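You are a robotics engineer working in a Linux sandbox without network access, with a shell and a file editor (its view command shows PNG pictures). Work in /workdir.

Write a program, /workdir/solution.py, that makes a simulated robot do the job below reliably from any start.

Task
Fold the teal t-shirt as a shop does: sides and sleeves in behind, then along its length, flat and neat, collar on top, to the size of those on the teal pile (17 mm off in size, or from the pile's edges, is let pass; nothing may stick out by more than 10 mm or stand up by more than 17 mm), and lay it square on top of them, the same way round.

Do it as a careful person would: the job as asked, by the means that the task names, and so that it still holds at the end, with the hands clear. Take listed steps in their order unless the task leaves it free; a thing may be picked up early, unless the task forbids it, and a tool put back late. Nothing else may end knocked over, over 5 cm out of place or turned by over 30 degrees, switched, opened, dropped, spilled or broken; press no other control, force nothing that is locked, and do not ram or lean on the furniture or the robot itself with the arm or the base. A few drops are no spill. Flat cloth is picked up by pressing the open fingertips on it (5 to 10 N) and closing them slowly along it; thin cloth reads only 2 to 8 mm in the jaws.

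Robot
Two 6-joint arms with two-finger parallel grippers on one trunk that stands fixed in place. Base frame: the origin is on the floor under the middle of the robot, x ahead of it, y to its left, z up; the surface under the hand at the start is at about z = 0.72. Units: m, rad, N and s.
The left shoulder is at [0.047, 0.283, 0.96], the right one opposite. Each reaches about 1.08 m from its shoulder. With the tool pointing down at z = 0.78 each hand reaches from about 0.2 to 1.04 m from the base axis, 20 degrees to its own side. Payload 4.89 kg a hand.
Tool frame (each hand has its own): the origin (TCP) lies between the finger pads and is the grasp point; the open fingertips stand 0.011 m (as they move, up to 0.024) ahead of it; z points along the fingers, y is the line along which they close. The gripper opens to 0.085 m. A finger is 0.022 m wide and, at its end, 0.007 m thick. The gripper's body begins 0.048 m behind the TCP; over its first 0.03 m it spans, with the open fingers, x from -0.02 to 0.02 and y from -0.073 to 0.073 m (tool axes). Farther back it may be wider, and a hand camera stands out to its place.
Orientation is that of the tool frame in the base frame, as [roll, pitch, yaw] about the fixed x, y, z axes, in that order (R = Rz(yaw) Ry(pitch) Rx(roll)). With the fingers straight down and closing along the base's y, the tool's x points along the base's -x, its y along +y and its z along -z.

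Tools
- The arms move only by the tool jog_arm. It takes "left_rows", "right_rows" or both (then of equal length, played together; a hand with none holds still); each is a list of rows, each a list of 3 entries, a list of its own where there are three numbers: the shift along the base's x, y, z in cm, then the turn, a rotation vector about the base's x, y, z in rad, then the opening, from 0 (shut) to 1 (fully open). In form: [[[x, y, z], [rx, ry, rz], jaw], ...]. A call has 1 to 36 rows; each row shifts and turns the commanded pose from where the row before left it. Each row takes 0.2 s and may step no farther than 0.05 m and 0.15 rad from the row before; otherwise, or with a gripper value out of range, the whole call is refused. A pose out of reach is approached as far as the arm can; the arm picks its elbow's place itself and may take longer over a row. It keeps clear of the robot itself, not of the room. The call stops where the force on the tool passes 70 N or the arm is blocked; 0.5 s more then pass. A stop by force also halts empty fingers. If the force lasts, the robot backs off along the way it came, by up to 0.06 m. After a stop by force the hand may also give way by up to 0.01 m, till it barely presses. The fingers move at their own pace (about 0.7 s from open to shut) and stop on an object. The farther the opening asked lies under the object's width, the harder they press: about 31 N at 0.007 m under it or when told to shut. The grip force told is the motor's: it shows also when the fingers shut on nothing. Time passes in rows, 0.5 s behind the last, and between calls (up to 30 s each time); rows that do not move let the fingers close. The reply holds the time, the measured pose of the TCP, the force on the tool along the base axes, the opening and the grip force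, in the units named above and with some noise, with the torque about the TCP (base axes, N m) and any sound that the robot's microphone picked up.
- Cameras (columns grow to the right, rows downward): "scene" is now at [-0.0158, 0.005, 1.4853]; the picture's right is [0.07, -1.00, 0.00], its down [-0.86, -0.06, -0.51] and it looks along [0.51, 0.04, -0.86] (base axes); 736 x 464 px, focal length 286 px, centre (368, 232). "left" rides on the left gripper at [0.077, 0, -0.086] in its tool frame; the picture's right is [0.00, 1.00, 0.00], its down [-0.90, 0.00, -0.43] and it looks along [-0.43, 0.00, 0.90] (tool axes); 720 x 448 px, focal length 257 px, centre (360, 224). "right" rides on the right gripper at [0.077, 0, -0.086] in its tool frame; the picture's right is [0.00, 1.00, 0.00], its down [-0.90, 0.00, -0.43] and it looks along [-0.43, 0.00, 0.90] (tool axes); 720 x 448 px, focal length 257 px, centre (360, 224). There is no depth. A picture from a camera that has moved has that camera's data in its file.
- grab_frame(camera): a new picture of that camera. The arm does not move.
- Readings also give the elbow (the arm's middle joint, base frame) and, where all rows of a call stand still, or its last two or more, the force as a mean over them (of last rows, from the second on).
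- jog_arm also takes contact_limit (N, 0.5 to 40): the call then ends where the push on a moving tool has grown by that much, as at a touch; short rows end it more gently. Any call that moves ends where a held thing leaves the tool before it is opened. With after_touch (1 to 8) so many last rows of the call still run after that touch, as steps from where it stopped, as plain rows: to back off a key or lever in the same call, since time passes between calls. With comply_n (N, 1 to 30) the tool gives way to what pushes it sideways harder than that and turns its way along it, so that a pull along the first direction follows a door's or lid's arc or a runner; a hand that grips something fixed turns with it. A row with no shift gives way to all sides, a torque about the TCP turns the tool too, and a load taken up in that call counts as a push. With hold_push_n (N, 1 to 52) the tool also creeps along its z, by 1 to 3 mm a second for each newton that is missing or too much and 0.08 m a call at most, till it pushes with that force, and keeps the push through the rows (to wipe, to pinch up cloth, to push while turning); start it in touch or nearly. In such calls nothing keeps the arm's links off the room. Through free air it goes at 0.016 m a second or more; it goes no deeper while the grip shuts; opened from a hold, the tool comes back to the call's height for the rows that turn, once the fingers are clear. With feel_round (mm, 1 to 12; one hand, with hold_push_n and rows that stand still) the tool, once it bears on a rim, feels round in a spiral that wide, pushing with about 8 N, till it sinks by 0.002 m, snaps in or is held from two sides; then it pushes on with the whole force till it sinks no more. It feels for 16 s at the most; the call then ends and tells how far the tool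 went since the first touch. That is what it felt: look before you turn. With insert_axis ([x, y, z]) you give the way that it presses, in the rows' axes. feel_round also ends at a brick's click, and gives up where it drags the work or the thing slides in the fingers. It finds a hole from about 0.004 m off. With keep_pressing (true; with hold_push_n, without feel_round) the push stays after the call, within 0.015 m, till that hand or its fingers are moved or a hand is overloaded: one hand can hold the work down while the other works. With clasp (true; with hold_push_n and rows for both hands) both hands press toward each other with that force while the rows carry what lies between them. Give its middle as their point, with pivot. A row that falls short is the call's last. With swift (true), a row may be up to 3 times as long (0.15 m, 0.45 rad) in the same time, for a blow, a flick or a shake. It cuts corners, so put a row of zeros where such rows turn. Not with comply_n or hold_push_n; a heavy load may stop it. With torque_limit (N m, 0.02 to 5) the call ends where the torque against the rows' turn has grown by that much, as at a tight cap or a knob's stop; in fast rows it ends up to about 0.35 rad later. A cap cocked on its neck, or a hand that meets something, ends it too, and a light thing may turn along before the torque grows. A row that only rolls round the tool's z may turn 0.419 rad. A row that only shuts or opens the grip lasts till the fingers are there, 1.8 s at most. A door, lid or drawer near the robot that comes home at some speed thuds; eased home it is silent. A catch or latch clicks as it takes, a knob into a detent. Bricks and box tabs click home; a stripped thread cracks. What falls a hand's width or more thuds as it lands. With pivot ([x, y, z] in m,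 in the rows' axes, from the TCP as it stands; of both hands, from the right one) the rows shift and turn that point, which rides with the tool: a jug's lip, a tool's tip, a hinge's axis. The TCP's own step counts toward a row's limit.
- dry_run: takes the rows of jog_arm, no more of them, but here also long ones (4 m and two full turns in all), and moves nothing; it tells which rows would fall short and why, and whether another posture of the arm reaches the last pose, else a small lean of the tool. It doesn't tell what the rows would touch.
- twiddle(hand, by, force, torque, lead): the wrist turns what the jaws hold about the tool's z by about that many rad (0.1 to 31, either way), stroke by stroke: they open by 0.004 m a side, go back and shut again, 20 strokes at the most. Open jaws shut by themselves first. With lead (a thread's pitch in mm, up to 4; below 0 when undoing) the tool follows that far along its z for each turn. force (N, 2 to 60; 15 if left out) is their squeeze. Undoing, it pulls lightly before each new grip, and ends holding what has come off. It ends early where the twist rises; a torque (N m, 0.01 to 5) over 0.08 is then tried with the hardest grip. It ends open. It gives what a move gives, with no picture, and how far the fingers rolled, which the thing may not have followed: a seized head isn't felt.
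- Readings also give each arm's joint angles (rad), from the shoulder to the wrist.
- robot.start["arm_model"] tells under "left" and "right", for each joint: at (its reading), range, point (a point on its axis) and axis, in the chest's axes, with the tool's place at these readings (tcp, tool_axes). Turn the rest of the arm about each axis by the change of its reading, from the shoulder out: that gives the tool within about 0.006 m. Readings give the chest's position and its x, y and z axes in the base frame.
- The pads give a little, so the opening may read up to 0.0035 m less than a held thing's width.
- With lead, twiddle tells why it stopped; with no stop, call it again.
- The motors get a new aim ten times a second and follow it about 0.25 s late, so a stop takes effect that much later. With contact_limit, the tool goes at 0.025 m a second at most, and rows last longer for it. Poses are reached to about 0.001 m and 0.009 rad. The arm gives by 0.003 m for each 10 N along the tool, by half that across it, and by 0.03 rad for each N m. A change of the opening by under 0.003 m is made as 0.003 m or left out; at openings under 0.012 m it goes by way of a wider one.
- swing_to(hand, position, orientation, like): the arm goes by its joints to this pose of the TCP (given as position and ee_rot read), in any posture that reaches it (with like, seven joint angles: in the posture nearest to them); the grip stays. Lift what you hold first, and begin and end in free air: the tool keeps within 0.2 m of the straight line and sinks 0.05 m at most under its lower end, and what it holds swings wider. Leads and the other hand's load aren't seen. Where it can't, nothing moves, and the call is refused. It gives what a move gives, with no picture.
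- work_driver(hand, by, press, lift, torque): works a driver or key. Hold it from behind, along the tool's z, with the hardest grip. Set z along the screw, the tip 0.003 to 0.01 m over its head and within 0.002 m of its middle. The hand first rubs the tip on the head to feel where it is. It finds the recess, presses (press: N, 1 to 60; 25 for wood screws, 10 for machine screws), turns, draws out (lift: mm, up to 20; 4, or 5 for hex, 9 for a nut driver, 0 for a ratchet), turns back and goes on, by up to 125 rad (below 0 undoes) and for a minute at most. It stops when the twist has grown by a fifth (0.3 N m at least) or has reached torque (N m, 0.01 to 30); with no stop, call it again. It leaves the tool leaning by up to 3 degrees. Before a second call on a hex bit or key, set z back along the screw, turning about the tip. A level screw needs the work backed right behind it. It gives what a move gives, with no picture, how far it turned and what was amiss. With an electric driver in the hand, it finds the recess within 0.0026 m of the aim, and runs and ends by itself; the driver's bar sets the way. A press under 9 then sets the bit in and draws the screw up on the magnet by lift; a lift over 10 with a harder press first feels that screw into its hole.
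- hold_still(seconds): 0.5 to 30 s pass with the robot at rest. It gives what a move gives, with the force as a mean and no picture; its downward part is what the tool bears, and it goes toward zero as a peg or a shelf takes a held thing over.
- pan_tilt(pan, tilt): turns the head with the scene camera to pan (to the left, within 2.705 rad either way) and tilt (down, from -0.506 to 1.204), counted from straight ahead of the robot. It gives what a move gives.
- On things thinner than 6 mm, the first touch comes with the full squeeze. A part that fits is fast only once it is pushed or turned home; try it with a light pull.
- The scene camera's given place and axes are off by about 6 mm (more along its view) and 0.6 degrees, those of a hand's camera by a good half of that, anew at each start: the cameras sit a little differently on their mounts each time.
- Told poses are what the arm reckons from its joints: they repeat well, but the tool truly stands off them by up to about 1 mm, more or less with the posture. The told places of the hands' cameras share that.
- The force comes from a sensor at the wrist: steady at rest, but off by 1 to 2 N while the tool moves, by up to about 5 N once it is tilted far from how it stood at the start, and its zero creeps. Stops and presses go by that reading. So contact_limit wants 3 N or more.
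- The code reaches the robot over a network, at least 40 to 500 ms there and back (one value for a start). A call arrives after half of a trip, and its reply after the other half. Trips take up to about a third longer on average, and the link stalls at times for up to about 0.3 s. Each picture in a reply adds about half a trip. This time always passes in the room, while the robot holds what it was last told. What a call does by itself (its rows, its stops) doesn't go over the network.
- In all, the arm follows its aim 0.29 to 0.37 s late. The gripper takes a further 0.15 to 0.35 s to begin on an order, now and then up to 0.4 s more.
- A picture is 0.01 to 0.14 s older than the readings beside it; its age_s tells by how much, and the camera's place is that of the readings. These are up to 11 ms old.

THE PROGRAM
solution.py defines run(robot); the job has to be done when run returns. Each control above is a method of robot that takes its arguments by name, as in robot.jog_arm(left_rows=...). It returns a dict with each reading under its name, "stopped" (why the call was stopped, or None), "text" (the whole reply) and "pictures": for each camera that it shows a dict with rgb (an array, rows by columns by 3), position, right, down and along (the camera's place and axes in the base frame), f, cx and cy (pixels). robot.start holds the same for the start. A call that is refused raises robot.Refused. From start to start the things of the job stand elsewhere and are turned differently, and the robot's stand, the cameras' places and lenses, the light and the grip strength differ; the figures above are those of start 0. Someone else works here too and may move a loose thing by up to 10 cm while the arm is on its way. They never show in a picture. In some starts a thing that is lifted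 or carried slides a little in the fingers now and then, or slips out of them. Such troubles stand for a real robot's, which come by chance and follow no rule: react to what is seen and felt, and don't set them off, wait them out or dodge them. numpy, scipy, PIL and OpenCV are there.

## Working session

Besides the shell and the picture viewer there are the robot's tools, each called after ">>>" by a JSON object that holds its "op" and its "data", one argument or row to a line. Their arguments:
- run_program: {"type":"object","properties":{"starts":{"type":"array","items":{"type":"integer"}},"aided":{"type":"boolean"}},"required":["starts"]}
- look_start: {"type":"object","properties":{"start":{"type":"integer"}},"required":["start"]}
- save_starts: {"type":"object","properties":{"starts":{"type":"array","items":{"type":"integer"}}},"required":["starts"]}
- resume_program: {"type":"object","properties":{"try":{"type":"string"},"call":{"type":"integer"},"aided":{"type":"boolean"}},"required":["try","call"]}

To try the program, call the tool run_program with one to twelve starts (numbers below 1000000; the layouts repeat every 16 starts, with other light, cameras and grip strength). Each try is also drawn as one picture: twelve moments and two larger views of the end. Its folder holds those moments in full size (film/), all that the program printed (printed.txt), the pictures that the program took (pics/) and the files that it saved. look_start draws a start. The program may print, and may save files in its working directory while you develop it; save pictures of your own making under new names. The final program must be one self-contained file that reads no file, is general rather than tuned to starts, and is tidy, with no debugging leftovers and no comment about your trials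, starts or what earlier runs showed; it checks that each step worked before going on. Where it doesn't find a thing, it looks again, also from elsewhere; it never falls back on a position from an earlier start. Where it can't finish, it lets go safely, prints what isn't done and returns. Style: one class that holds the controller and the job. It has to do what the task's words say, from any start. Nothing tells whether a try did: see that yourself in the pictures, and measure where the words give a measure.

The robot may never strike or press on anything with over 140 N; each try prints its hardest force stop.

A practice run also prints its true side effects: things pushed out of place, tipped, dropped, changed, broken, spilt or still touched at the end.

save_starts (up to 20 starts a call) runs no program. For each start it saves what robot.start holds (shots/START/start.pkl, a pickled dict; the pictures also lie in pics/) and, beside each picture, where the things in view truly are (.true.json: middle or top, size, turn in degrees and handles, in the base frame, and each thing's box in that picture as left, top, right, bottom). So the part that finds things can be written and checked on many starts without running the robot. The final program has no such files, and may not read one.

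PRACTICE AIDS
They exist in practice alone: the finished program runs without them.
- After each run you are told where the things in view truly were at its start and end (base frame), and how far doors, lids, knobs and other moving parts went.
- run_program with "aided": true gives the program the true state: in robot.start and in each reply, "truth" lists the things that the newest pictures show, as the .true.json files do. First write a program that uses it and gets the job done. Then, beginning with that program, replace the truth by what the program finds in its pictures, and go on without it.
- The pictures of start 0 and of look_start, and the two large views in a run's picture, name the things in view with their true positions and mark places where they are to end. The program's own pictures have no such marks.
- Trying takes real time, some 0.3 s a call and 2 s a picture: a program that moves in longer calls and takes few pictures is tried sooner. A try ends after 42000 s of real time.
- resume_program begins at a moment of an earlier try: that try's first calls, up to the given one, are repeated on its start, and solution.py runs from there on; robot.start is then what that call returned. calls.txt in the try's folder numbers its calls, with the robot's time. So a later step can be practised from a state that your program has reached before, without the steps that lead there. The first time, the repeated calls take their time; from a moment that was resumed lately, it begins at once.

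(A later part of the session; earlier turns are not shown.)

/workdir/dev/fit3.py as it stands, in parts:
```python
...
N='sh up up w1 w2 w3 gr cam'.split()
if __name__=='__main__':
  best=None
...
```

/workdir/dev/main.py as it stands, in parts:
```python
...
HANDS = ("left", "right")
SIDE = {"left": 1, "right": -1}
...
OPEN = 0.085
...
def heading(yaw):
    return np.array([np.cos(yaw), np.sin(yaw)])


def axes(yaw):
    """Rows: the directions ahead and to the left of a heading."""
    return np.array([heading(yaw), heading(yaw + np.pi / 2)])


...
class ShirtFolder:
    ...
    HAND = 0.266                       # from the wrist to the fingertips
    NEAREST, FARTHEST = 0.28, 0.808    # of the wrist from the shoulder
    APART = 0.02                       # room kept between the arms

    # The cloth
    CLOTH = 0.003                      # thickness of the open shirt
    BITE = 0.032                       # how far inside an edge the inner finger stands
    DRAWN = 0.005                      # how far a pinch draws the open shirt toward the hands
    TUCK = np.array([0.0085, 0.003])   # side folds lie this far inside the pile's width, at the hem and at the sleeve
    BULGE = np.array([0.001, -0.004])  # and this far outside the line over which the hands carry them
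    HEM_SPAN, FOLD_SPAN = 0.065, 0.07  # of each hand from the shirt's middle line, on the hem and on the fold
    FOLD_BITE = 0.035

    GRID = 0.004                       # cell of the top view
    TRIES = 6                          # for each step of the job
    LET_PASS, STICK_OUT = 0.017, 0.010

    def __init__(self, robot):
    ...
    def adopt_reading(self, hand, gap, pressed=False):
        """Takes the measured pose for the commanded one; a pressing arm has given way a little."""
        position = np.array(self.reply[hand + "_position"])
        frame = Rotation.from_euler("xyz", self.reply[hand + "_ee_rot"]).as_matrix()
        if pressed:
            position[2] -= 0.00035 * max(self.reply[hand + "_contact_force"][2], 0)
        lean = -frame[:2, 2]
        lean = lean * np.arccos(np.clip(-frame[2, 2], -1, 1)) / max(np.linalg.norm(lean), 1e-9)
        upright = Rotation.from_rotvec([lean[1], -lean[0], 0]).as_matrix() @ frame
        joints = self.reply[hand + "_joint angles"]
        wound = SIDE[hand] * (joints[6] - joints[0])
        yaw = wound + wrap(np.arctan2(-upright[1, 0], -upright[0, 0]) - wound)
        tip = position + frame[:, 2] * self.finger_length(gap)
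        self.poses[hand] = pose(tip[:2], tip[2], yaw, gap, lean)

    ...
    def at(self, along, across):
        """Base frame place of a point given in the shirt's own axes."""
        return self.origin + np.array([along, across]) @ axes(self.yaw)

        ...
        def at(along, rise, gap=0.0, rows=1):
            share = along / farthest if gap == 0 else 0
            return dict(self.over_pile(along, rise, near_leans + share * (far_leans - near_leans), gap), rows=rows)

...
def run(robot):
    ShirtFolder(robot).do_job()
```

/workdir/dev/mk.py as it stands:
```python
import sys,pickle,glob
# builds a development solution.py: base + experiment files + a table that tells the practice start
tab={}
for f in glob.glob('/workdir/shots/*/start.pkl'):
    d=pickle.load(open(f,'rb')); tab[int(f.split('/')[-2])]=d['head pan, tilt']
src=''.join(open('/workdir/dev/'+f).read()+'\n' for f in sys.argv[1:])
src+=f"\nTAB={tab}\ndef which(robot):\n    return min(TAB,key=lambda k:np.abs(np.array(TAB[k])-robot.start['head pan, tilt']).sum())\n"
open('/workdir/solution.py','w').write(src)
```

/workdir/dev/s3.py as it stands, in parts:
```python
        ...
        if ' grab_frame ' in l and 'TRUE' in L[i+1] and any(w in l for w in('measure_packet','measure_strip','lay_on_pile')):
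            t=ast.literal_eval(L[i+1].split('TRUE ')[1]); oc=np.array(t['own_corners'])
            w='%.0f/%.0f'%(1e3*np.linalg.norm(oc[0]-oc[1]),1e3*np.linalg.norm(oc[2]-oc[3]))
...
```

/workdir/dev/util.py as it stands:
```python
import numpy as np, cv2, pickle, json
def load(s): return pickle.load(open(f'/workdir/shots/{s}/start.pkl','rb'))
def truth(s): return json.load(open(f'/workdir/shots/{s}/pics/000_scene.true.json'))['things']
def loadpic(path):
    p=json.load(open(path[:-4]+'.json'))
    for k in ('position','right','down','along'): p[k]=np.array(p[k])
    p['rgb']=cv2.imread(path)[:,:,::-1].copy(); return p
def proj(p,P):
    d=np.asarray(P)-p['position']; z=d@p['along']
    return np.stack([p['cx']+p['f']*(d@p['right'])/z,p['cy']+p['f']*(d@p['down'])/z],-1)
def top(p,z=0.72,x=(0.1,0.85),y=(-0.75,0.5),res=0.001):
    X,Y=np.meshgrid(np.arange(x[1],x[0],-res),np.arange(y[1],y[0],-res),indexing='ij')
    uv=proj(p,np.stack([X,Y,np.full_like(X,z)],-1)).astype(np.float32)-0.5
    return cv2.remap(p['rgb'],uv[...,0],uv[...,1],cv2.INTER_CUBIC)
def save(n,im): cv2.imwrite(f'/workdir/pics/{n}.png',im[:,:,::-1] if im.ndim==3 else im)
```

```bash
        along, across = self.on_shirt(points[near_outline]).T
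        folded = (across > 0.04) & (along > 0.03) & (along < self.cut[self.SHOULDER, 0] - 0.01)
        if np.median(np.abs(fit.fun)) > 0.002 or folded.sum() < 50:
            return None
        line = np.polyfit(along[folded], across[folded], 1)
        return np.polyval(line, [0.045, self.cut[self.CUFF_HIGH, 0]]) - (self.pile.width / 2 - self.TUCK)

    # ---- measuring folded shirts ----

    @staticmethod
    def fit_box(points, towards=None):
        """The rectangle round an edge. Its collar is the end that points towards a yaw, or else the one with a hollow."""
        _, (a, b), degrees = cv2.minAreaRect(points.astype(np.float32))
        yaw, turn = np.radians(degrees) + (np.pi / 2 if b > a else 0), 0.0
        for _ in range(3):
            yaw += turn
            u, v = axes(yaw) @ points.T
            middle_u, middle_v = (u.min() + u.max()) / 2, (v.min() + v.max()) / 2
            flanks = [(np.abs(u - middle_u) < 0.36 * np.ptp(u)) & side for side in (v > middle_v, v < middle_v)]
            if min(flank.sum() for flank in flanks) < 10:
                return None
            left, right = (np.polyfit(u[flank] - middle_u, v[flank], 1) for flank in flanks)
            turn, middle_v = (left + right) / 2
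        width = left[1] - right[1]
        if towards is None:
            spine = u[np.argsort(np.abs(v - middle_v))[:len(u) // 10]]
            reverse = u.max() - spine.max() < spine.min() - u.min()
        else:
            reverse = np.cos(yaw - towards) < 0
        return Box(np.array([middle_u, middle_v]) @ axes(yaw), wrap(yaw + np.pi * reverse), np.ptp(u), width, points)

    def measure_box(self, near, z, height, towards=None, view_yaw=0.0, hidden=None):
        """Measures the folded cloth nearest to a point from straight above it, its edge taken to lie at height z.
        What lies within the outline `hidden` is left out. Gives None if no such cloth is seen."""
        for _ in range(3):
            picture = self.look_down(near, view_yaw, height)
            if hidden is not None:
                corners = [np.rint(self.project(picture, hidden, self.table + self.CLOTH)).astype(np.int32)]
                wood = (130, 100, 60)
                picture["rgb"] = cv2.polylines(cv2.fillPoly(picture["rgb"].copy(), corners, wood), corners, True, wood, 3)
            boxes = []
            for pixels in self.edge_pixels(picture):
                points = self.on_plane(picture, pixels, z)
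                hull = cv2.convexHull(points.astype(np.float32))[:, 0]
                boxes.append(self.fit_box(points[np.abs(outline_distance(points, hull)) < 0.022], towards))
            boxes = [box for box in boxes if box and box.width > 0.1 and np.linalg.norm(box.centre - near) < 0.16]
            if not boxes:
                height = min(height + 0.06, 0.42)
                continue
            box = min(boxes, key=lambda box: np.linalg.norm(box.centre - near))
            if np.linalg.norm(box.centre - near) < 0.025:
                return box
            near = box.centre
        return None

    def measure_pile(self, near, hidden=None):
        z = self.table + 0.03 if self.pile_top is None else self.pile_top - 0.015
        pile = self.measure_box(near, z, 0.36, hidden=hidden)
        if pile:
            self.pile = pile
        return pile is not None

    def find_pile(self, views):
        """Measures the largest teal patch beside the open shirt; where these views show none, it looks about."""
        for pictures in chain([views], ([picture] for picture in self.looks_about())):
            patches = []
            for picture in pictures:
                cells, teal = self.top_view(picture)
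                teal[teal > 0] = outline_distance(cells[teal > 0], self.shirt_outline()) > 0.008
                labels, count = ndimage.label(cv2.morphologyEx(teal, cv2.MORPH_OPEN, np.ones((11, 11), np.uint8)))
                patches += [cells[labels == label] for label in range(1, count + 1)]
            patches = [points for points in patches if 0.012 < len(points) * self.GRID ** 2 < 0.1]
            if patches and self.measure_pile(max(patches, key=len).mean(0), self.shirt_outline()):
                return
        raise RuntimeError("no pile of teal shirts is to be seen")

    def measure_packet(self):
        """Finds the folded shirt on the table again, and checks that it has the size of those on the pile."""
        packet = self.measure_box(self.packet.centre, self.table + 0.008, 0.3, self.packet.yaw)
        if packet is None:
            return False
        self.packet = packet
        if max(abs(packet.length - self.pile.length), abs(packet.width - self.pile.width)) > 2 * self.LET_PASS:
            raise RuntimeError(f"the folded shirt measures {packet.length:.3f} by {packet.width:.3f} m")
        return True

    def measure_laid(self):
        """The rectangle of the shirt on the pile, seen from so near that it hides those under it."""
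        return self.measure_box(self.pile.centre, self.pile_top + self.LAID_Z, 0.23, self.pile.yaw)
    LAID_Z = 0.012

    # ---- handling cloth ----

    def holding(self):
        return all(self.reply[hand + "_finger_gap"] > 0.001 for hand in HANDS)

    def come_down(self, down, outline):
        """Brings the fingertips down on the cloth, unless a last look from above shows that it has been moved."""
        self.move(shifted(down, rise=0.17), {"rows": 2})
        if self.has_moved(outline, self.table + 0.008, down):
            self.rest()
            return False
        self.move(shifted(down, rise=0.03), shifted(down, rows=3))
        return True

    def pinch(self, grips, outline, gap, height, press=7, tilt=0.0):
        """Presses the open fingertips on the cloth and closes them along it, the inner finger staying in place.
        Unless both hands have caught it, they let go and draw back."""
        outs = {hand: grip.out for hand, grip in grips.items()}
        down = {hand: pose(grip.point + grip.out * gap / 2, self.table + height, grip.yaw, gap, tilt * grip.out)
                for hand, grip in grips.items()}
        if not self.come_down(down, outline):
            return False
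        shut = shifted(down, {hand: out * (0.002 - gap / 2) for hand, out in outs.items()}, gap=0, rows=gap / 0.0068)
        self.move({}, shut, {}, hold_push_n=press)
        if self.holding():
            return True
        self.move(*self.comb_out(self.poses, outs))
        self.rest()
        return False

    @staticmethod
    def comb_out(held, ways, gap=0.022):
        """Legs that open a little and draw the fingers off over the edge, which combs out the pinched pleat."""
        off = shifted(held, {hand: 0.035 * way for hand, way in ways.items()}, gap=gap)
        return [shifted(held, rise=0.006, gap=gap), shifted(held, rise=0.007, gap=gap, rows=2),
                shifted(off, rise=0.012, rows=3), shifted(off, rise=0.07),
                {hand: pose(off[hand][:2], off[hand][2] + 0.14, off[hand][3], gap) for hand in ways}]

    def turn_over(self, grips, creases, across, heights, lean, begun=0.0, gap=0.022):
        """Carries the held edge over the crease (a point of it for each hand), the cloth hanging straight under the
        hands, and lets it go at the given heights. The wrists lean, as far as the arms allow, so that the edge comes
        down flat. If it slips from a hand before it is over the crease, it is laid back and False is given."""
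        reach = {hand: (grip.point - creases[hand]) @ across for hand, grip in grips.items()}
        ways = {hand: grip.out - 2 * (grip.out @ across) * across for hand, grip in grips.items()}
        ends = {hand: grip.point - 2 * reach[hand] * across + 0.035 * ways[hand] for hand, grip in grips.items()}
        leans = {hand: min(lean, self.lean_limit(hand, ends[hand], ways[hand]) - 0.06) for hand in grips}
        count = 2 * int(np.ceil(max(reach.values()) / 0.026))

        def leg(share, spare=0.0):
            poses = {}
            for hand, grip in grips.items():
                skew = np.arcsin(grip.out[0] * across[1] - grip.out[1] * across[0])
                z = self.CLOTH + share * (heights[hand] - self.CLOTH) + 0.8 * reach[hand] * (1 - abs(2 * share - 1))
                poses[hand] = pose(grip.point - 2 * share * reach[hand] * across, self.table + z,
                                   grip.yaw + 2 * share * skew, 0, share * (leans[hand] + spare) * ways[hand])
            return poses

        shares = np.linspace(0, 1, count + 1)[max(1, int(begun * count)):]
        for _ in range(6):
            cramped = self.falling_short([leg(share, 0.06) for share in shares] + self.comb_out(leg(1, 0.06), ways, gap))
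            if not cramped:
                break
            leans.update({hand: leans[hand] - 0.13 for hand in cramped})
        over = True
        if self.move(*map(leg, shares), until_lost=True):
            over = begun > 0 or (self.poses["left"][:2] - creases["left"]) @ across < -0.01
            self.move(dict(leg(1 if over else 0.03), rows=count / 2))
        self.move(*self.comb_out(self.poses, ways if over else {hand: grip.out for hand, grip in grips.items()}, gap))
        self.rest()
        return over

    def push(self, down, goal):
        """Slides the cloth under the lightly pressed fingertips, and lifts them off."""
        self.move(shifted(down, rows=2), goal, hold_push_n=self.PUSH)
        self.move(shifted(goal, rise=0.12))
    PUSH = 4

    def slide_shirt(self, spots, shift):
        """Slides the open shirt over the table; spots gives each hand's place on it and yaw."""
        down = {hand: pose(point, self.table + self.CLOTH, yaw, 0.04) for hand, (point, yaw) in spots.items()}
        if self.come_down(down, self.shirt_outline()):
            self.push(down, shifted(down, shift, rows=np.linalg.norm(shift) / 0.015))

    def has_room(self):
        """Whether the hands get at the open shirt's edges. If not, it is slid away from the robot or from the pile."""
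        chest = self.cut[self.SHOULDER, 0] - 0.04
        ahead = heading(self.yaw)
        lack = (self.MOUNT_EDGE + 0.072 - min(self.at(0, across)[0] for across in (-0.07, 0.07))) / ahead[0]
        if lack > 0.005:
            self.slide_shirt({hand: (self.at(chest, 0.11 * side), self.yaw) for hand, side in SIDE.items()}, lack * ahead)
            return False
        hem, low, high = self.cut[[self.HEM, self.CUFF_LOW, self.CUFF_HIGH]] * (1, -1)
        gripped = [self.at(*point) for point in (hem + (0.03, 0), hem + (0.07, 0), (low + high) / 2, high)]
        x, y = self.at(self.BITE / 2, -self.HEM_SPAN) - self.shoulder["right"][:2]
        lack = max(0.055 - cdist(gripped, self.pile.edge).min(), np.sqrt(max((self.NEAREST + 0.045) ** 2 - x ** 2, 0)) - y)
        if lack > 0.008:
            spots = {"left": (self.at(chest - 0.035, 0.19), self.yaw), "right": (self.at(0.06, 0.125), self.yaw + np.pi)}
            self.slide_shirt(spots, lack * heading(min(self.yaw, 0) + np.pi / 2))
            return False
        return True

    def fold_side(self, sleeve_hand, outline, sleeve_height, off=(0.0, 0.0)):
        """Folds in the side of that hand, which takes the cuff while the other takes the side at the hem.
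        The crease is set off to the left by so much, at the hem and at the sleeve."""
        side = SIDE[sleeve_hand]
        hem_hand = "right" if sleeve_hand == "left" else "left"
        ahead, across = axes(self.yaw) * [[1], [side]]
        low, high = self.cut[self.CUFF_LOW], self.cut[self.CUFF_HIGH]
        slant = np.arctan2(*(high - low)[::-1])
        out = across * np.cos(slant) - ahead * np.sin(slant)
        cuff = self.at(*(low + 0.7 * (high - low)) * (1, side))
        hem = self.at(0.045, side * self.cut[self.HEM, 1])
        hem = hem + ahead * max(self.MOUNT_EDGE + 0.058 - hem[0], 0) / ahead[0]
        grips = {hem_hand: Grip(hem - self.BITE * across, across, self.yaw + side * np.pi),
                 sleeve_hand: Grip(cuff - (self.BITE + 0.001) * out, out, self.yaw + side * slant)}
        if not self.pinch(grips, outline, self.BITE + 0.011, self.CLOTH):
            return False
        self.origin = self.origin + self.DRAWN * across
        grips = {hand: grip._replace(point=grip.point + self.DRAWN * across) for hand, grip in grips.items()}
        lines = side * (self.pile.width / 2 - self.TUCK - self.BULGE) + off
        creases = {hem_hand: self.at(0, lines[0]), sleeve_hand: self.at(0, lines[1])}
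        return self.turn_over(grips, creases, across, {hem_hand: 0.01, sleeve_hand: sleeve_height}, lean=0.7)

    # ---- laying the packet over onto the pile ----

    def hang(self):
        """How far the packet hangs down from the hands that hold its fold."""
        return self.packet.length - self.FOLD_BITE + 0.012

    def over_pile(self, along, rise, leans, gap):
        """Both hands at the fold, so far ahead of where they are to end and so high above the pile.
        Leans gives for each hand how far its wrist leans ahead and to the left."""
        yaw = self.pile.yaw + self.SKEW
        ahead, left = axes(yaw)
        end = self.pile.centre + heading(self.pile.yaw) * (self.FOLD_BITE - self.STRETCH - self.packet.length / 2)
        leg = {}
        for (hand, side), lean in zip(SIDE.items(), leans):
            point = (end + (along + 0.015 * max(lean[0], 0) - gap / 2 * np.cos(lean[0])) * ahead
                     + (side * self.FOLD_SPAN - 0.01 * lean[1]) * left)
            leg[hand] = pose(point, self.pile_top + rise + gap / 2 * abs(np.sin(lean[0])), yaw - side * np.pi / 2,
                             gap, lean @ axes(yaw))
        # The right hand's last joint turns no farther than this.
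        x, y = leg["right"][:2] + self.HAND * leg["right"][5:] - self.shoulder["right"][:2]
        leg["right"][3] = min(leg["right"][3], 2.97 + np.arctan2(y, x) - np.arcsin(min(self.ARM_OFFSET / np.hypot(x, y), 0.5)))
        return leg
    SKEW, STRETCH = 0.02, 0.001

    def laying_legs(self, short, far_leans, near_leans):
        """The legs that bring the hanging packet over the pile's far edge (or so much short of it), that lay it down
        toward the robot, and that let it go."""
        hang = self.hang()
        farthest = hang + 0.01 - short

        def at(along, rise, gap=0.0, rows=1):
            share = along / farthest if gap == 0 else 0
            return dict(self.over_pile(along, rise, near_leans + share * (far_leans - near_leans), gap), rows=rows)

        bring = [at(farthest, hang + 0.025, rows=rows) for rows in (14, 3)]
        lay = []
        for share in np.linspace(0, 1, 11):
            back, up = (heading((1 - share) * np.pi / 2) + (share, 1 - share)) / 2
            lay.append(at(farthest + back * (0.015 - farthest), 0.024 + up * (hang - 0.032), rows=1 + (share > 0.55)))
        lay += [at(0, 0.022, rows=2), at(0, 0.014)]
        let_go = [at(0, 0.014, 0.045, 4), at(0, 0.014, 0.045, 2), at(-0.02, 0.026, 0.035, 3),
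                  at(-0.015, 0.042, 0.035, 2), at(0.005, 0.06, 0.035, 2)]
        return bring, lay, let_go + [shifted(let_go[-1], {"left": (0.08, 0.1), "right": (0.08, 0.02)}, 0.06, rows=6)]

    def plan_laying(self):
        """The laying legs with the mildest leans at which both arms reach over the pile and keep clear of each other."""
        def near_cost(leans):
            lack = self.lack_of_room(self.laying_legs(0, leans, leans)[2])
            return (leans ** 2 * (1, 3)).sum() + np.ptp(leans[:, 0]) ** 2 + 100 * lack

        def far_cost(option):
            short, ((lean, aside), _) = option
            bring, lay, _ = self.laying_legs(*option, near)
            return (short / 0.016) ** 2 + (lean + 0.55) ** 2 + 8 * aside + 500 * self.lack_of_room(bring[:1] + lay[::2])

        near = min((np.array([[left, aside], [right, 0]]) for left, right, aside
                    in product(np.arange(0, 0.9, 0.08), np.arange(0, 0.7, 0.08), (0, 0.1, 0.2))), key=near_cost)
        far = min(((short, np.array([[lean, aside], [max(lean, -0.9), 0]])) for short, lean, aside
                   in product(0.01 * np.arange(5), (-1.15, -0.9, -0.6, -0.3, 0, 0.2), 0.09 * np.arange(5))), key=far_cost)
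        legs = self.laying_legs(*far, near)
        if self.lack_of_room(chain(*legs)) > 0.008:
            raise RuntimeError("the two hands don't get to the pile together")
        return legs

    # ---- the steps of the job: each looks first, and gives False if it is to be taken up again ----

    def survey(self):
        """Measures the open shirt and the pile; the first time, it also feels how high the table and the pile are."""
        overview = self.spot_shirt([scale * self.CUT for scale in (0.9, 1.0, 1.1)])
        if self.pile_top is None:
            beside = self.at(0.15, self.cut[self.HEM, 1] + 0.06)
            self.table = self.feel_height("left", beside, self.table + 0.025, self.table - 0.03)
        views = self.measure_shirt()
        if views is None:
            return False
        self.find_pile(views + [overview])
        if self.pile_top is None:
            self.far_limit = self.shirt_outline()[:, 0].max() + 0.025
            self.pile_top = self.feel_height("right", self.pile.centre, self.table + 0.09, self.table + 0.005)
            self.measure_pile(self.pile.centre, self.shirt_outline())
        self.rest()
        return True

    def fold_left_side(self):
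        return self.survey() and self.has_room() and self.fold_side("left", self.shirt_outline(), 0.01)

    def fold_right_side(self):
        off = self.measure_first_fold()
        if off is None:
            return False
        if np.abs(off).max() > 2 * self.LET_PASS:
            raise RuntimeError("the left side has not stayed folded")
        return self.fold_side("right", self.shirt_outline(self.pile.width / 2 - 0.02), 0.018, np.clip(off, -0.015, 0.015))

    def fold_length(self):
        """Lifts the hem, draws the strip nearer so that the hands will have room at the collar, and lays the hem there."""
        strip = self.measure_box(self.at(self.cut[self.NECK_POINT, 0] / 2, 0), self.table + 0.005, 0.34,
                                 self.yaw, self.yaw + np.pi / 2)
        if strip is None:
            return False
        if abs(strip.width - self.pile.width) > 2 * self.LET_PASS:
            raise RuntimeError(f"with its sides folded in the shirt is {strip.width:.3f} m wide")
        self.origin, self.yaw = strip.centre - heading(strip.yaw) * strip.length / 2, strip.yaw
        edge = self.on_shirt(strip.edge)
        hem = np.median(edge[(edge[:, 0] < 0.03) & (np.abs(edge[:, 1]) < 0.07), 0])

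        def grips():
            return {hand: Grip(self.at(hem + self.BITE, side * self.HEM_SPAN), -heading(self.yaw), self.yaw - side * np.pi / 2)
                    for hand, side in SIDE.items()}

        if not self.pinch(grips(), strip.edge, self.BITE + 0.012, 0.004, tilt=0.06):
            return False
        back = min(min(p[0] for p in self.poses.values()) - self.MOUNT_EDGE - 0.035, 0.075)
        self.move(*[shifted(self.poses, along * heading(self.yaw), rise, rows=rows)
                    for along, rise, rows in ((0, 0.06, 3), (-back, 0.15, 5), (0.09 - back, 0.145, 3))])
        seen = self.on_shirt(self.edges([self.picture(hand) for hand in HANDS], self.table + 0.004))
        seen = seen[(np.abs(seen[:, 1]) < strip.width / 2 + 0.025) & (seen[:, 0] < strip.length + 0.01)]
        if len(seen) < 50:
            raise RuntimeError("the collar is not to be seen beyond the lifted hem")
        collar = np.percentile(seen[:, 0], 99.5)
        shift, turn = self.register(seen[seen[:, 0] > collar - 0.17], edge, (collar - strip.length, 0))
        self.origin, self.yaw = self.at(*shift), self.yaw + turn
        self.packet = self.pile._replace(centre=self.at(strip.length - self.pile.length / 2, 0), yaw=self.yaw)
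        room = self.far_limit - 0.04 - max(self.at(strip.length, side * self.HEM_SPAN)[0] for side in (1, -1))
        creases = dict.fromkeys(HANDS, self.at(strip.length - self.pile.length - 0.002, 0))
        return self.turn_over(grips(), creases, -heading(self.yaw), dict.fromkeys(HANDS, 0.02),
                              lean=min(np.arctan(room / 0.18), 0.55), begun=0.5, gap=0.026)

    def turn_round(self):
        """Spins the packet under two fingertips until its collar points at the robot."""
        if not self.measure_packet():
            return False
        centre, yaw = self.packet.centre, self.packet.yaw
        turn = wrap(-yaw - np.pi / 2) - np.pi / 2
        if abs(turn) < 0.25:
            return True
        hand_yaw = wrap(2 * yaw) / 2 + np.pi / 2
        down = {"right": pose(centre, self.table + 0.012, hand_yaw, 0.08)}
        goal = pose((min(centre[0], self.far_limit - 0.23), centre[1]), self.table + 0.012, hand_yaw + 1.05 * turn, 0.08)
        if self.come_down(down, self.packet.edge):
            self.push(down, {"right": goal})
            self.packet = self.packet._replace(centre=goal[:2], yaw=np.pi)
        return False

    def lay_on_pile(self):
        """Lifts the packet by its fold until it hangs, and lays it down on the pile on its other face.
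        If it slips from a hand on the way up, or the pile has been moved, it is laid back on the table."""
        if not (self.measure_pile(self.pile.centre) and self.measure_packet()):
            return False
        self.rest()
        bring, lay, let_go = self.plan_laying()
        yaw, hang = wrap(self.packet.yaw - np.pi), self.hang()
        out, left = axes(yaw)
        fold = self.packet.centre + out * (self.packet.length / 2 - self.FOLD_BITE)
        grips = {hand: Grip(fold + side * self.FOLD_SPAN * left, out, yaw - side * np.pi / 2) for hand, side in SIDE.items()}

        def over_table(back, height, rows):
            return dict({hand: pose(grip.point - back * hang * out, self.table + height, grip.yaw, 0)
                         for hand, grip in grips.items()}, rows=rows)

        if not self.pinch(grips, self.packet.edge, self.FOLD_BITE + 0.014, 0.0076, press=8, tilt=0.18):
            return False
        clear = self.pile_top - self.table + hang + 0.025
        lost = self.move(over_table(0.33, 0.56 * hang, 5), over_table(0.7, 0.94 * hang, 4), over_table(0.7, clear, 3),
                         until_lost=True)
        if not lost and self.holding():
            self.move(*bring)
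            if not self.has_moved(self.pile.edge, self.pile_top - 0.015, HANDS):
                self.move(*lay)
                self.move(*let_go)
                self.rest()
                return True
        way_back = [over_table(1, clear, 14), over_table(1, hang - 0.01, 3), over_table(0.6, 0.62 * hang, 5), over_table(0, 0.016, 8)]
        self.move(*[leg for leg in way_back[:-1] if leg["left"][2] < self.poses["left"][2] + 0.01], way_back[-1])
        self.move(*self.comb_out(self.poses, dict.fromkeys(HANDS, out), 0.04))
        self.rest()
        return False

    def square_up(self):
        """Nudges the laid shirt with two fingertips until it lies square on the pile."""
        laid = self.measure_laid()
        if laid is None:
            return False
        shift, turn = self.pile.centre - laid.centre, wrap(self.pile.yaw - laid.yaw)
        if np.linalg.norm(shift) + abs(turn) * laid.length / 2 < self.SQUARE:
            return True
        z = self.pile_top + 0.016
        down = self.upright("right", laid.centre, z, laid.yaw + np.pi / 2, 0.08)
        goal = shifted(down, shift, rows=4)
        goal["right"][3] += turn
        self.move(shifted(down, rise=0.04), shifted(down, rows=3))
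        self.push(down, goal)
        return False
    SQUARE = 0.004

    def pat_flat(self):
        """Presses the fold down with the fingertips."""
        for across in self.PATS:
            spot = self.pile.centre + np.array([0.02 - self.pile.length / 2, across]) @ axes(self.pile.yaw)
            down = self.upright("right", spot, self.pile_top + 0.012, self.pile.yaw - np.pi / 2, 0.075)
            self.move(shifted(down, rise=0.05), shifted(down, rows=3))
            self.move(shifted(down, rows=2), hold_push_n=10)
            self.move(shifted(down, rise=0.05, rows=2))
        return True
    PATS = (-0.035, 0.035)

    def check(self):
        laid = self.measure_laid()
        self.rest()
        if laid is None:
            return False
        points = (laid.edge - self.pile.centre) @ axes(self.pile.yaw).T
        pile = (self.pile.edge - self.pile.centre) @ axes(self.pile.yaw).T
        beyond = np.r_[points.max(0) - pile.max(0), pile.min(0) - points.min(0)]
        size = np.ptp(points, axis=0) - np.ptp(pile, axis=0)
        if beyond.max() > self.STICK_OUT or np.abs(np.r_[beyond, size]).max() > self.LET_PASS:
            raise RuntimeError(f"its far, left, near and right edges lie {np.round(1000 * beyond)} mm beyond the pile's")
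        return True

    def let_go(self):
        """Sets down what the hands may hold, and takes them clear."""
        low = {hand: p.copy() for hand, p in self.poses.items()}
        for p in low.values():
            if p[4] == 0:
                p[2] = min(p[2], self.pile_top + 0.04)
        try:
            self.move(shifted(low, rows=8), shifted(low, rise=0.005, gap=0.04, rows=4), shifted(low, rise=0.1, gap=0.04))
            self.rest()
        except (RuntimeError, self.robot.Refused) as trouble:
            print("The hands could not be taken clear:", trouble)

    def do_job(self):
        steps = [("folding the left side in", self.fold_left_side),
                 ("folding the right side in", self.fold_right_side),
                 ("folding the shirt along its length", self.fold_length),
                 ("turning it round", self.turn_round),
                 ("laying it on the pile", self.lay_on_pile),
                 ("setting it square", self.square_up),
                 ("patting it flat", self.pat_flat),
                 ("matching the pile's edges", self.check)]
        for number, (_, step) in enumerate(steps):
            try:
                if not any(step() for _ in range(self.TRIES)):
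                    raise RuntimeError(f"it did not work in {self.TRIES} tries")
            except (RuntimeError, self.robot.Refused) as trouble:
                self.let_go()
                print(f"Not done: {', '.join(name for name, _ in steps[number:])}. Reason: {trouble}.")
                return
        print("The shirt lies folded on the pile.")


def run(robot):
    ShirtFolder(robot).do_job()
E
cat > trace.py <<'E'
import time, pickle, traceback
np.set_printoptions(precision=4, suppress=True, linewidth=200)
class Traced:
    def __init__(s, robot):
        s.r = robot; s.start = robot.start; s.Refused = robot.Refused; s.n = 0; s.t0 = time.time()
    def __getattr__(s, name):
        def call(**kw):
            o = getattr(s.r, name)(**kw); s.n += 1
            st = [f.name for f in traceback.extract_stack()[:-1]]
            who = [f for f in st[st.index('experiment') + 1:] if f not in ('move', 'picture', 'do_job', 'wrapped', 'look_down') and f[0] != '<']
            line = f"#{s.n} {name} {'/'.join(who)} t={o.get('t')} real={time.time()-s.t0:.0f} {o.get('stopped') or ''}"
            if name == 'jog_arm':
                for h in HANDS:
                    if h + '_rows' in kw: line += f" | {h[0]} {o[h+'_position']} F{o[h+'_contact_force']} g{o[h+'_finger_gap']} {o[h+'_grip_force']}"
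                if 'out of reach' in o['text']: line += ' !!' + o['text'][:300].replace('\n', ' ')
            print(line)
            if name == 'grab_frame':
                for t in o.get('truth') or []:
                    if t['name'] == 'teal t-shirt': print('   TRUE', {k: v for k, v in t.items() if k not in ('name', 'box')})
                if 'measure_laid' in who: print('   PILE', [(t['centre'], t['yaw']) for t in o.get('truth') or [] if t['name'] == 'folded teal t-shirt'])
            return o
        return call
def keep(s, tag):
    st = {k: getattr(s, k) for k in ('table', 'mount_error', 'origin', 'yaw', 'cut', 'pile_top', 'far_limit', 'shoulder')}
    st['pile'] = tuple(s.pile); st['packet'] = s.packet and tuple(s.packet); st['gaps'] = {h: s.poses[h][4] for h in HANDS}; st['call'] = s.robot.n
    pickle.dump(st, open(f'state_{tag}.pkl', 'wb')); print('KEEP', tag, s.robot.n)
def spy(name, tag=None):
    f = getattr(ShirtFolder, name)
    def wrapped(s, *a, **k):
        r = f(s, *a, **k); by = traceback.extract_stack()[-2].name
        print('M', name, by, (r.centre, round(r.yaw, 4), round(r.length, 4), round(r.width, 4)) if isinstance(r, Box) else r)
        if tag and r: keep(s, tag)
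        return r
    setattr(ShirtFolder, name, wrapped)
for a in ('measure_box', 'has_moved', 'measure_first_fold', 'has_room', 'pinch', 'turn_over', 'fold_left_side', 'survey survey', 'fold_right_side strip', 'fold_length packet', 'turn_round spun', 'lay_on_pile laid', 'square_up square'): spy(*a.split())
def run(robot):
    try: experiment(Traced(robot), which(robot))
    except Exception: traceback.print_exc(file=__import__('sys').stdout)
    print(' ' * 3500)
E
cat > x2.py <<'E'
def corner_views(s):
    for u, v in ((0.105, 0.095), (0.105, -0.095), (-0.11, -0.09), (-0.11, 0.09)):
        p = s.pile.centre + np.array([u, v]) @ axes(s.pile.yaw); p[0] = max(p[0], 0.25)
        s.look_down(p, 0.0, 0.27)
    s.rest()
E
cat > e12.py <<'E'
def experiment(robot, k):
    s = ShirtFolder(robot)
    P = {}.get(k, {})
    s.__dict__.update(P); print('PAR', P)
    sq = s.square_up; n = [0]
    def square():
        n[0] += 1
        if n[0] == 1: corner_views(s)
        if n[0] == 4: s.measure_laid(); return True
        s.SQUARE = 0.002 if n[0] == 1 else 0.004
        if k in (1, 3, 8, 13): s.PUSH = 2.5
        if k in (7, 11): s.PUSH = 6
        return sq()
    s.square_up = square
    s.do_job()
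    corner_views(s)
E
python3 -c "import main"; python3 -m pyflakes main.py; awk 'length>125' main.py | wc -l; wc -l main.py
```

```text
4
897 main.py
python3.13: No module named pyflakes
```

```bash
cd /workdir/dev; wc -l main.py e12.py trace.py; python3 - <<'E'
s=open('main.py').read()
s=s.replace("TUCK = np.array([0.006, 0.002])    #","TUCK = np.array([0.0085, 0.003])   #").replace("BULGE = np.array([0.006, -0.002])","BULGE = np.array([0.001, -0.004])")
open('main.py','w').write(s)
E
cat > mock.py <<'E'
# a stand-in robot without physics, to run through every branch of the program offline
import sys,time,copy
from util import *
import main
from main import *
class Mock:
    class Refused(Exception): pass
    def __init__(s,k,fault=None):
        s.start=load(k); s.st={a:b for a,b in s.start.items() if a!='pictures'}; s.n=0; s.fault=fault or {}
        T=truth(k); oc=np.array(T[0]['own_corners'])[:,:2]; s.o=(oc[0]+oc[1])/2; d=np.array(T[0]['neck'][:2])-s.o; s.yaw=np.arctan2(d[1],d[0])
        s.pile=[np.array(T[1]['centre'][:2]),np.radians(T[1]['yaw']+90)]; s.stage=0; s.pk=None
        s.P={h:np.array(s.st[h+'_position']) for h in HANDS}; s.R={h:Rotation.from_euler('xyz',s.st[h+'_ee_rot']) for h in HANDS}; s.g={h:1 for h in HANDS}; s.w={h:0 for h in HANDS}
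    def reply(s,stopped=None):
        r=dict(s.st,stopped=stopped,text='')
        for h in HANDS:
            r[h+'_position']=s.P[h].tolist(); r[h+'_ee_rot']=s.R[h].as_euler('xyz').tolist(); r[h+'_finger_gap']=max(s.g[h]*OPEN,0.004); r[h+'_joint angles']=[0]*6+[SIDE[h]*s.w[h]]
        return r
    def hit(s,name):
        if s.fault.get((name,s.stage),0)>0: s.fault[name,s.stage]-=1; print('  fault',name,s.stage); return True
    def jog_arm(s,contact_limit=None,hold_push_n=None,**kw):
        import traceback; who=[f.name for f in traceback.extract_stack()]; s.n+=1
        n=len(next(iter(kw.values()))); assert 1<=n<=36; p0=copy.deepcopy(s.P); w0=dict(s.w); g0=dict(s.g)
        for i in range(n):
            for key,rows in kw.items():
                h=key[:-5]; d,r,g=rows[i]; assert np.linalg.norm(d)<=5 and np.linalg.norm(r)<=0.15,(who,d,r)
                s.P[h]=s.P[h]+np.array(d)/100; s.R[h]=Rotation.from_rotvec(r)*s.R[h]; s.g[h]=g; s.w[h]+=r[2]
                z=0.762 if np.linalg.norm(s.P[h][:2]-s.pile[0])<0.08 else 0.72
                if contact_limit and s.P[h][2]-0.0233<z: s.P[h][2]=z+0.0233; return s.reply('touch')
                assert s.P[h][2]>z+0.005,who
            if i==2 and s.g['left']==0 and not hold_push_n and s.hit('slip'): return s.reply('it left the tool')
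        if 'come_down' in who and s.P['right'][2]>0.85 and s.hit('moved'):
            s.o=s.o+(0.01,0.07)
            if s.pk: s.pk[0]=s.pk[0]+(0.01,0.07)
        if who[-3]=='lay_on_pile' and s.g['left']==0 and s.P['left'][2]>0.95 and s.hit('pile'): s.pile[0]=s.pile[0]+(0.04,0.05)
        if 'push' in who and hold_push_n:
            d=(s.P['right']-p0['right'])[:2]
            if s.pk: s.pk=[s.pk[0]+d,s.pk[1]+0.95*(s.w['right']-w0['right'])]
            else: s.o=s.o+d
        if who[-3]=='fold_length': s.o=s.o-0.11*heading(s.yaw)
        if who[-3]=='pinch' and hold_push_n:
            s.at=copy.deepcopy(s.P)
            if s.hit('miss'): return dict(s.reply(),left_finger_gap=0)
        if g0['left']==0 and s.g['left']>0 and np.linalg.norm((p0['left']-s.at['left'])[:2])>0.07:
            s.stage+=1
            if s.stage==3: s.pk=[s.o+0.337*heading(s.yaw),s.yaw]
            if s.stage==4: s.pk=[s.pile[0]+(0.006,-0.005),s.pile[1]+0.03]
        return s.reply()
    def dry_run(s,**kw): return {'text':''}
    def pan_tilt(s,**kw): return s.reply()
    def grab_frame(s,camera):
        p=dict(s.start['pictures'][camera])
        if camera!='scene':
            M=s.R[camera].as_matrix(); p.update(position=s.P[camera]+M@(0.077,0,-0.086),right=M@(0,1,0),down=M@(-0.9023,0,-0.4311),along=M@(-0.4311,0,0.9023))
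        v,u=np.mgrid[:p['rgb'].shape[0],:p['rgb'].shape[1]]+0.5
        ray=((u-p['cx'])/p['f'])[...,None]*p['right']+((v-p['cy'])/p['f'])[...,None]*p['down']+p['along']
        half=np.array([[-.113,.091],[.1,.091],[.113,.055],[.1,.025]]); box=lambda c,y:np.vstack([half,half[::-1]*(1,-1)])@axes(y)+c
        c=np.vstack([ShirtFolder.CUT,ShirtFolder.CUT[::-1]*(1,-1)]); c[:,1]=np.clip(c[:,1],-0.087 if s.stage>1 else -1,0.087 if s.stage else 1)
        m=0
        for poly,z in ((box(*s.pile),0.747),(box(*s.pk),0.774 if s.stage==4 else 0.728) if s.pk else (c@axes(s.yaw)+s.o,0.723)):
            if s.fault.get('no')==z: continue
            tex=cv2.fillPoly(np.zeros((2000,2000),np.uint8),[np.rint((poly+(0.5,1))*1000).astype(np.int32)],255)
            q=((p['position']+ray*(z-p['position'][2])/np.minimum(ray[...,2:],-1e-3))[...,:2]+(0.5,1))*1000
            m=np.maximum(m,cv2.remap(tex,q.astype(np.float32),None,cv2.INTER_LINEAR)/255)
        p['rgb']=(m[...,None]*(40,130,130)+(1-m[...,None])*(190,150,100)).astype(np.uint8)
        return {'pictures':{camera:p}}
def one(a):
    import io,contextlib,traceback
    o=io.StringIO(); t=time.time()
    with contextlib.redirect_stdout(o):
        r=Mock(*a)
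        try: main.run(r)
        except Exception: traceback.print_exc(file=o)
    return f'{a[0]} stage {r.stage} moves {r.n} {time.time()-t:.0f}s '+o.getvalue().replace('\n  fault',' fault').strip()
if __name__=='__main__':
    jobs=[(k,) for k in range(16)]+[(5,{(f,st):1 for st in range(4)}) for f in('miss','moved','slip','pile')]+[(5,{'no':0.747}),(5,{'no':0.723}),(5,{('miss',3):9})]
    from multiprocessing import Pool
    with Pool(4) as p:
        for l in p.imap(one,jobs): print(l,flush=True)
E
nproc; OMP_NUM_THREADS=1 timeout 570 python3 mock.py 2>&1 | cut -c1-260
```

```text
  897 main.py
   16 e12.py
   39 trace.py
  952 total
2
0 stage 4 moves 66 10s The shirt lies folded on the pile.
1 stage 4 moves 78 15s The shirt lies folded on the pile.
2 stage 4 moves 87 19s The shirt lies folded on the pile.
3 stage 4 moves 67 9s The shirt lies folded on the pile.
4 stage 4 moves 77 16s The shirt lies folded on the pile.
5 stage 4 moves 77 13s The shirt lies folded on the pile.
6 stage 4 moves 78 18s The shirt lies folded on the pile.
7 stage 4 moves 66 17s The shirt lies folded on the pile.
8 stage 4 moves 77 17s The shirt lies folded on the pile.
9 stage 4 moves 88 25s The shirt lies folded on the pile.
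10 stage 4 moves 76 18s The shirt lies folded on the pile.
11 stage 4 moves 66 15s The shirt lies folded on the pile.
12 stage 4 moves 66 13s The shirt lies folded on the pile.
13 stage 4 moves 78 18s The shirt lies folded on the pile.
14 stage 4 moves 67 13s The shirt lies folded on the pile.
15 stage 4 moves 78 17s The shirt lies folded on the pile.
5 stage 4 moves 110 28s fault miss 0 fault miss 1 fault miss 2 fault miss 3
The shirt lies folded on the pile.
5 stage 4 moves 99 24s fault moved 0 fault moved 1 fault moved 2 fault moved 3
The shirt lies folded on the pile.
5 stage 4 moves 111 26s fault slip 0 fault slip 1 fault slip 2 fault slip 3
The shirt lies folded on the pile.
5 stage 4 moves 89 23s fault pile 3
The shirt lies folded on the pile.
5 stage 0 moves 12 5s Not done: folding the left side in, folding the right side in, folding the shirt along its length, turning it round, laying it on the pile, setting it square, patting it flat, matching the pile's edges. Reason: no pile of teal shirts is t
5 stage 0 moves 5 4s Not done: folding the left side in, folding the right side in, folding the shirt along its length, turning it round, laying it on the pile, setting it square, patting it flat, matching the pile's edges. Reason: no teal shirt that lies flat
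5 stage 3 moves 103 15s fault miss 3 fault miss 3 fault miss 3 fault miss 3 fault miss 3 fault miss 3
Not done: laying it on the pile, setting it square, patting it flat, matching the pile's edges. Reason: it did not work in 6 tries.
```

```bash
cd /workdir; python3 dev/mk.py main.py trace.py x2.py e12.py; python3 -c "import solution"
```

```text
(no output)
```

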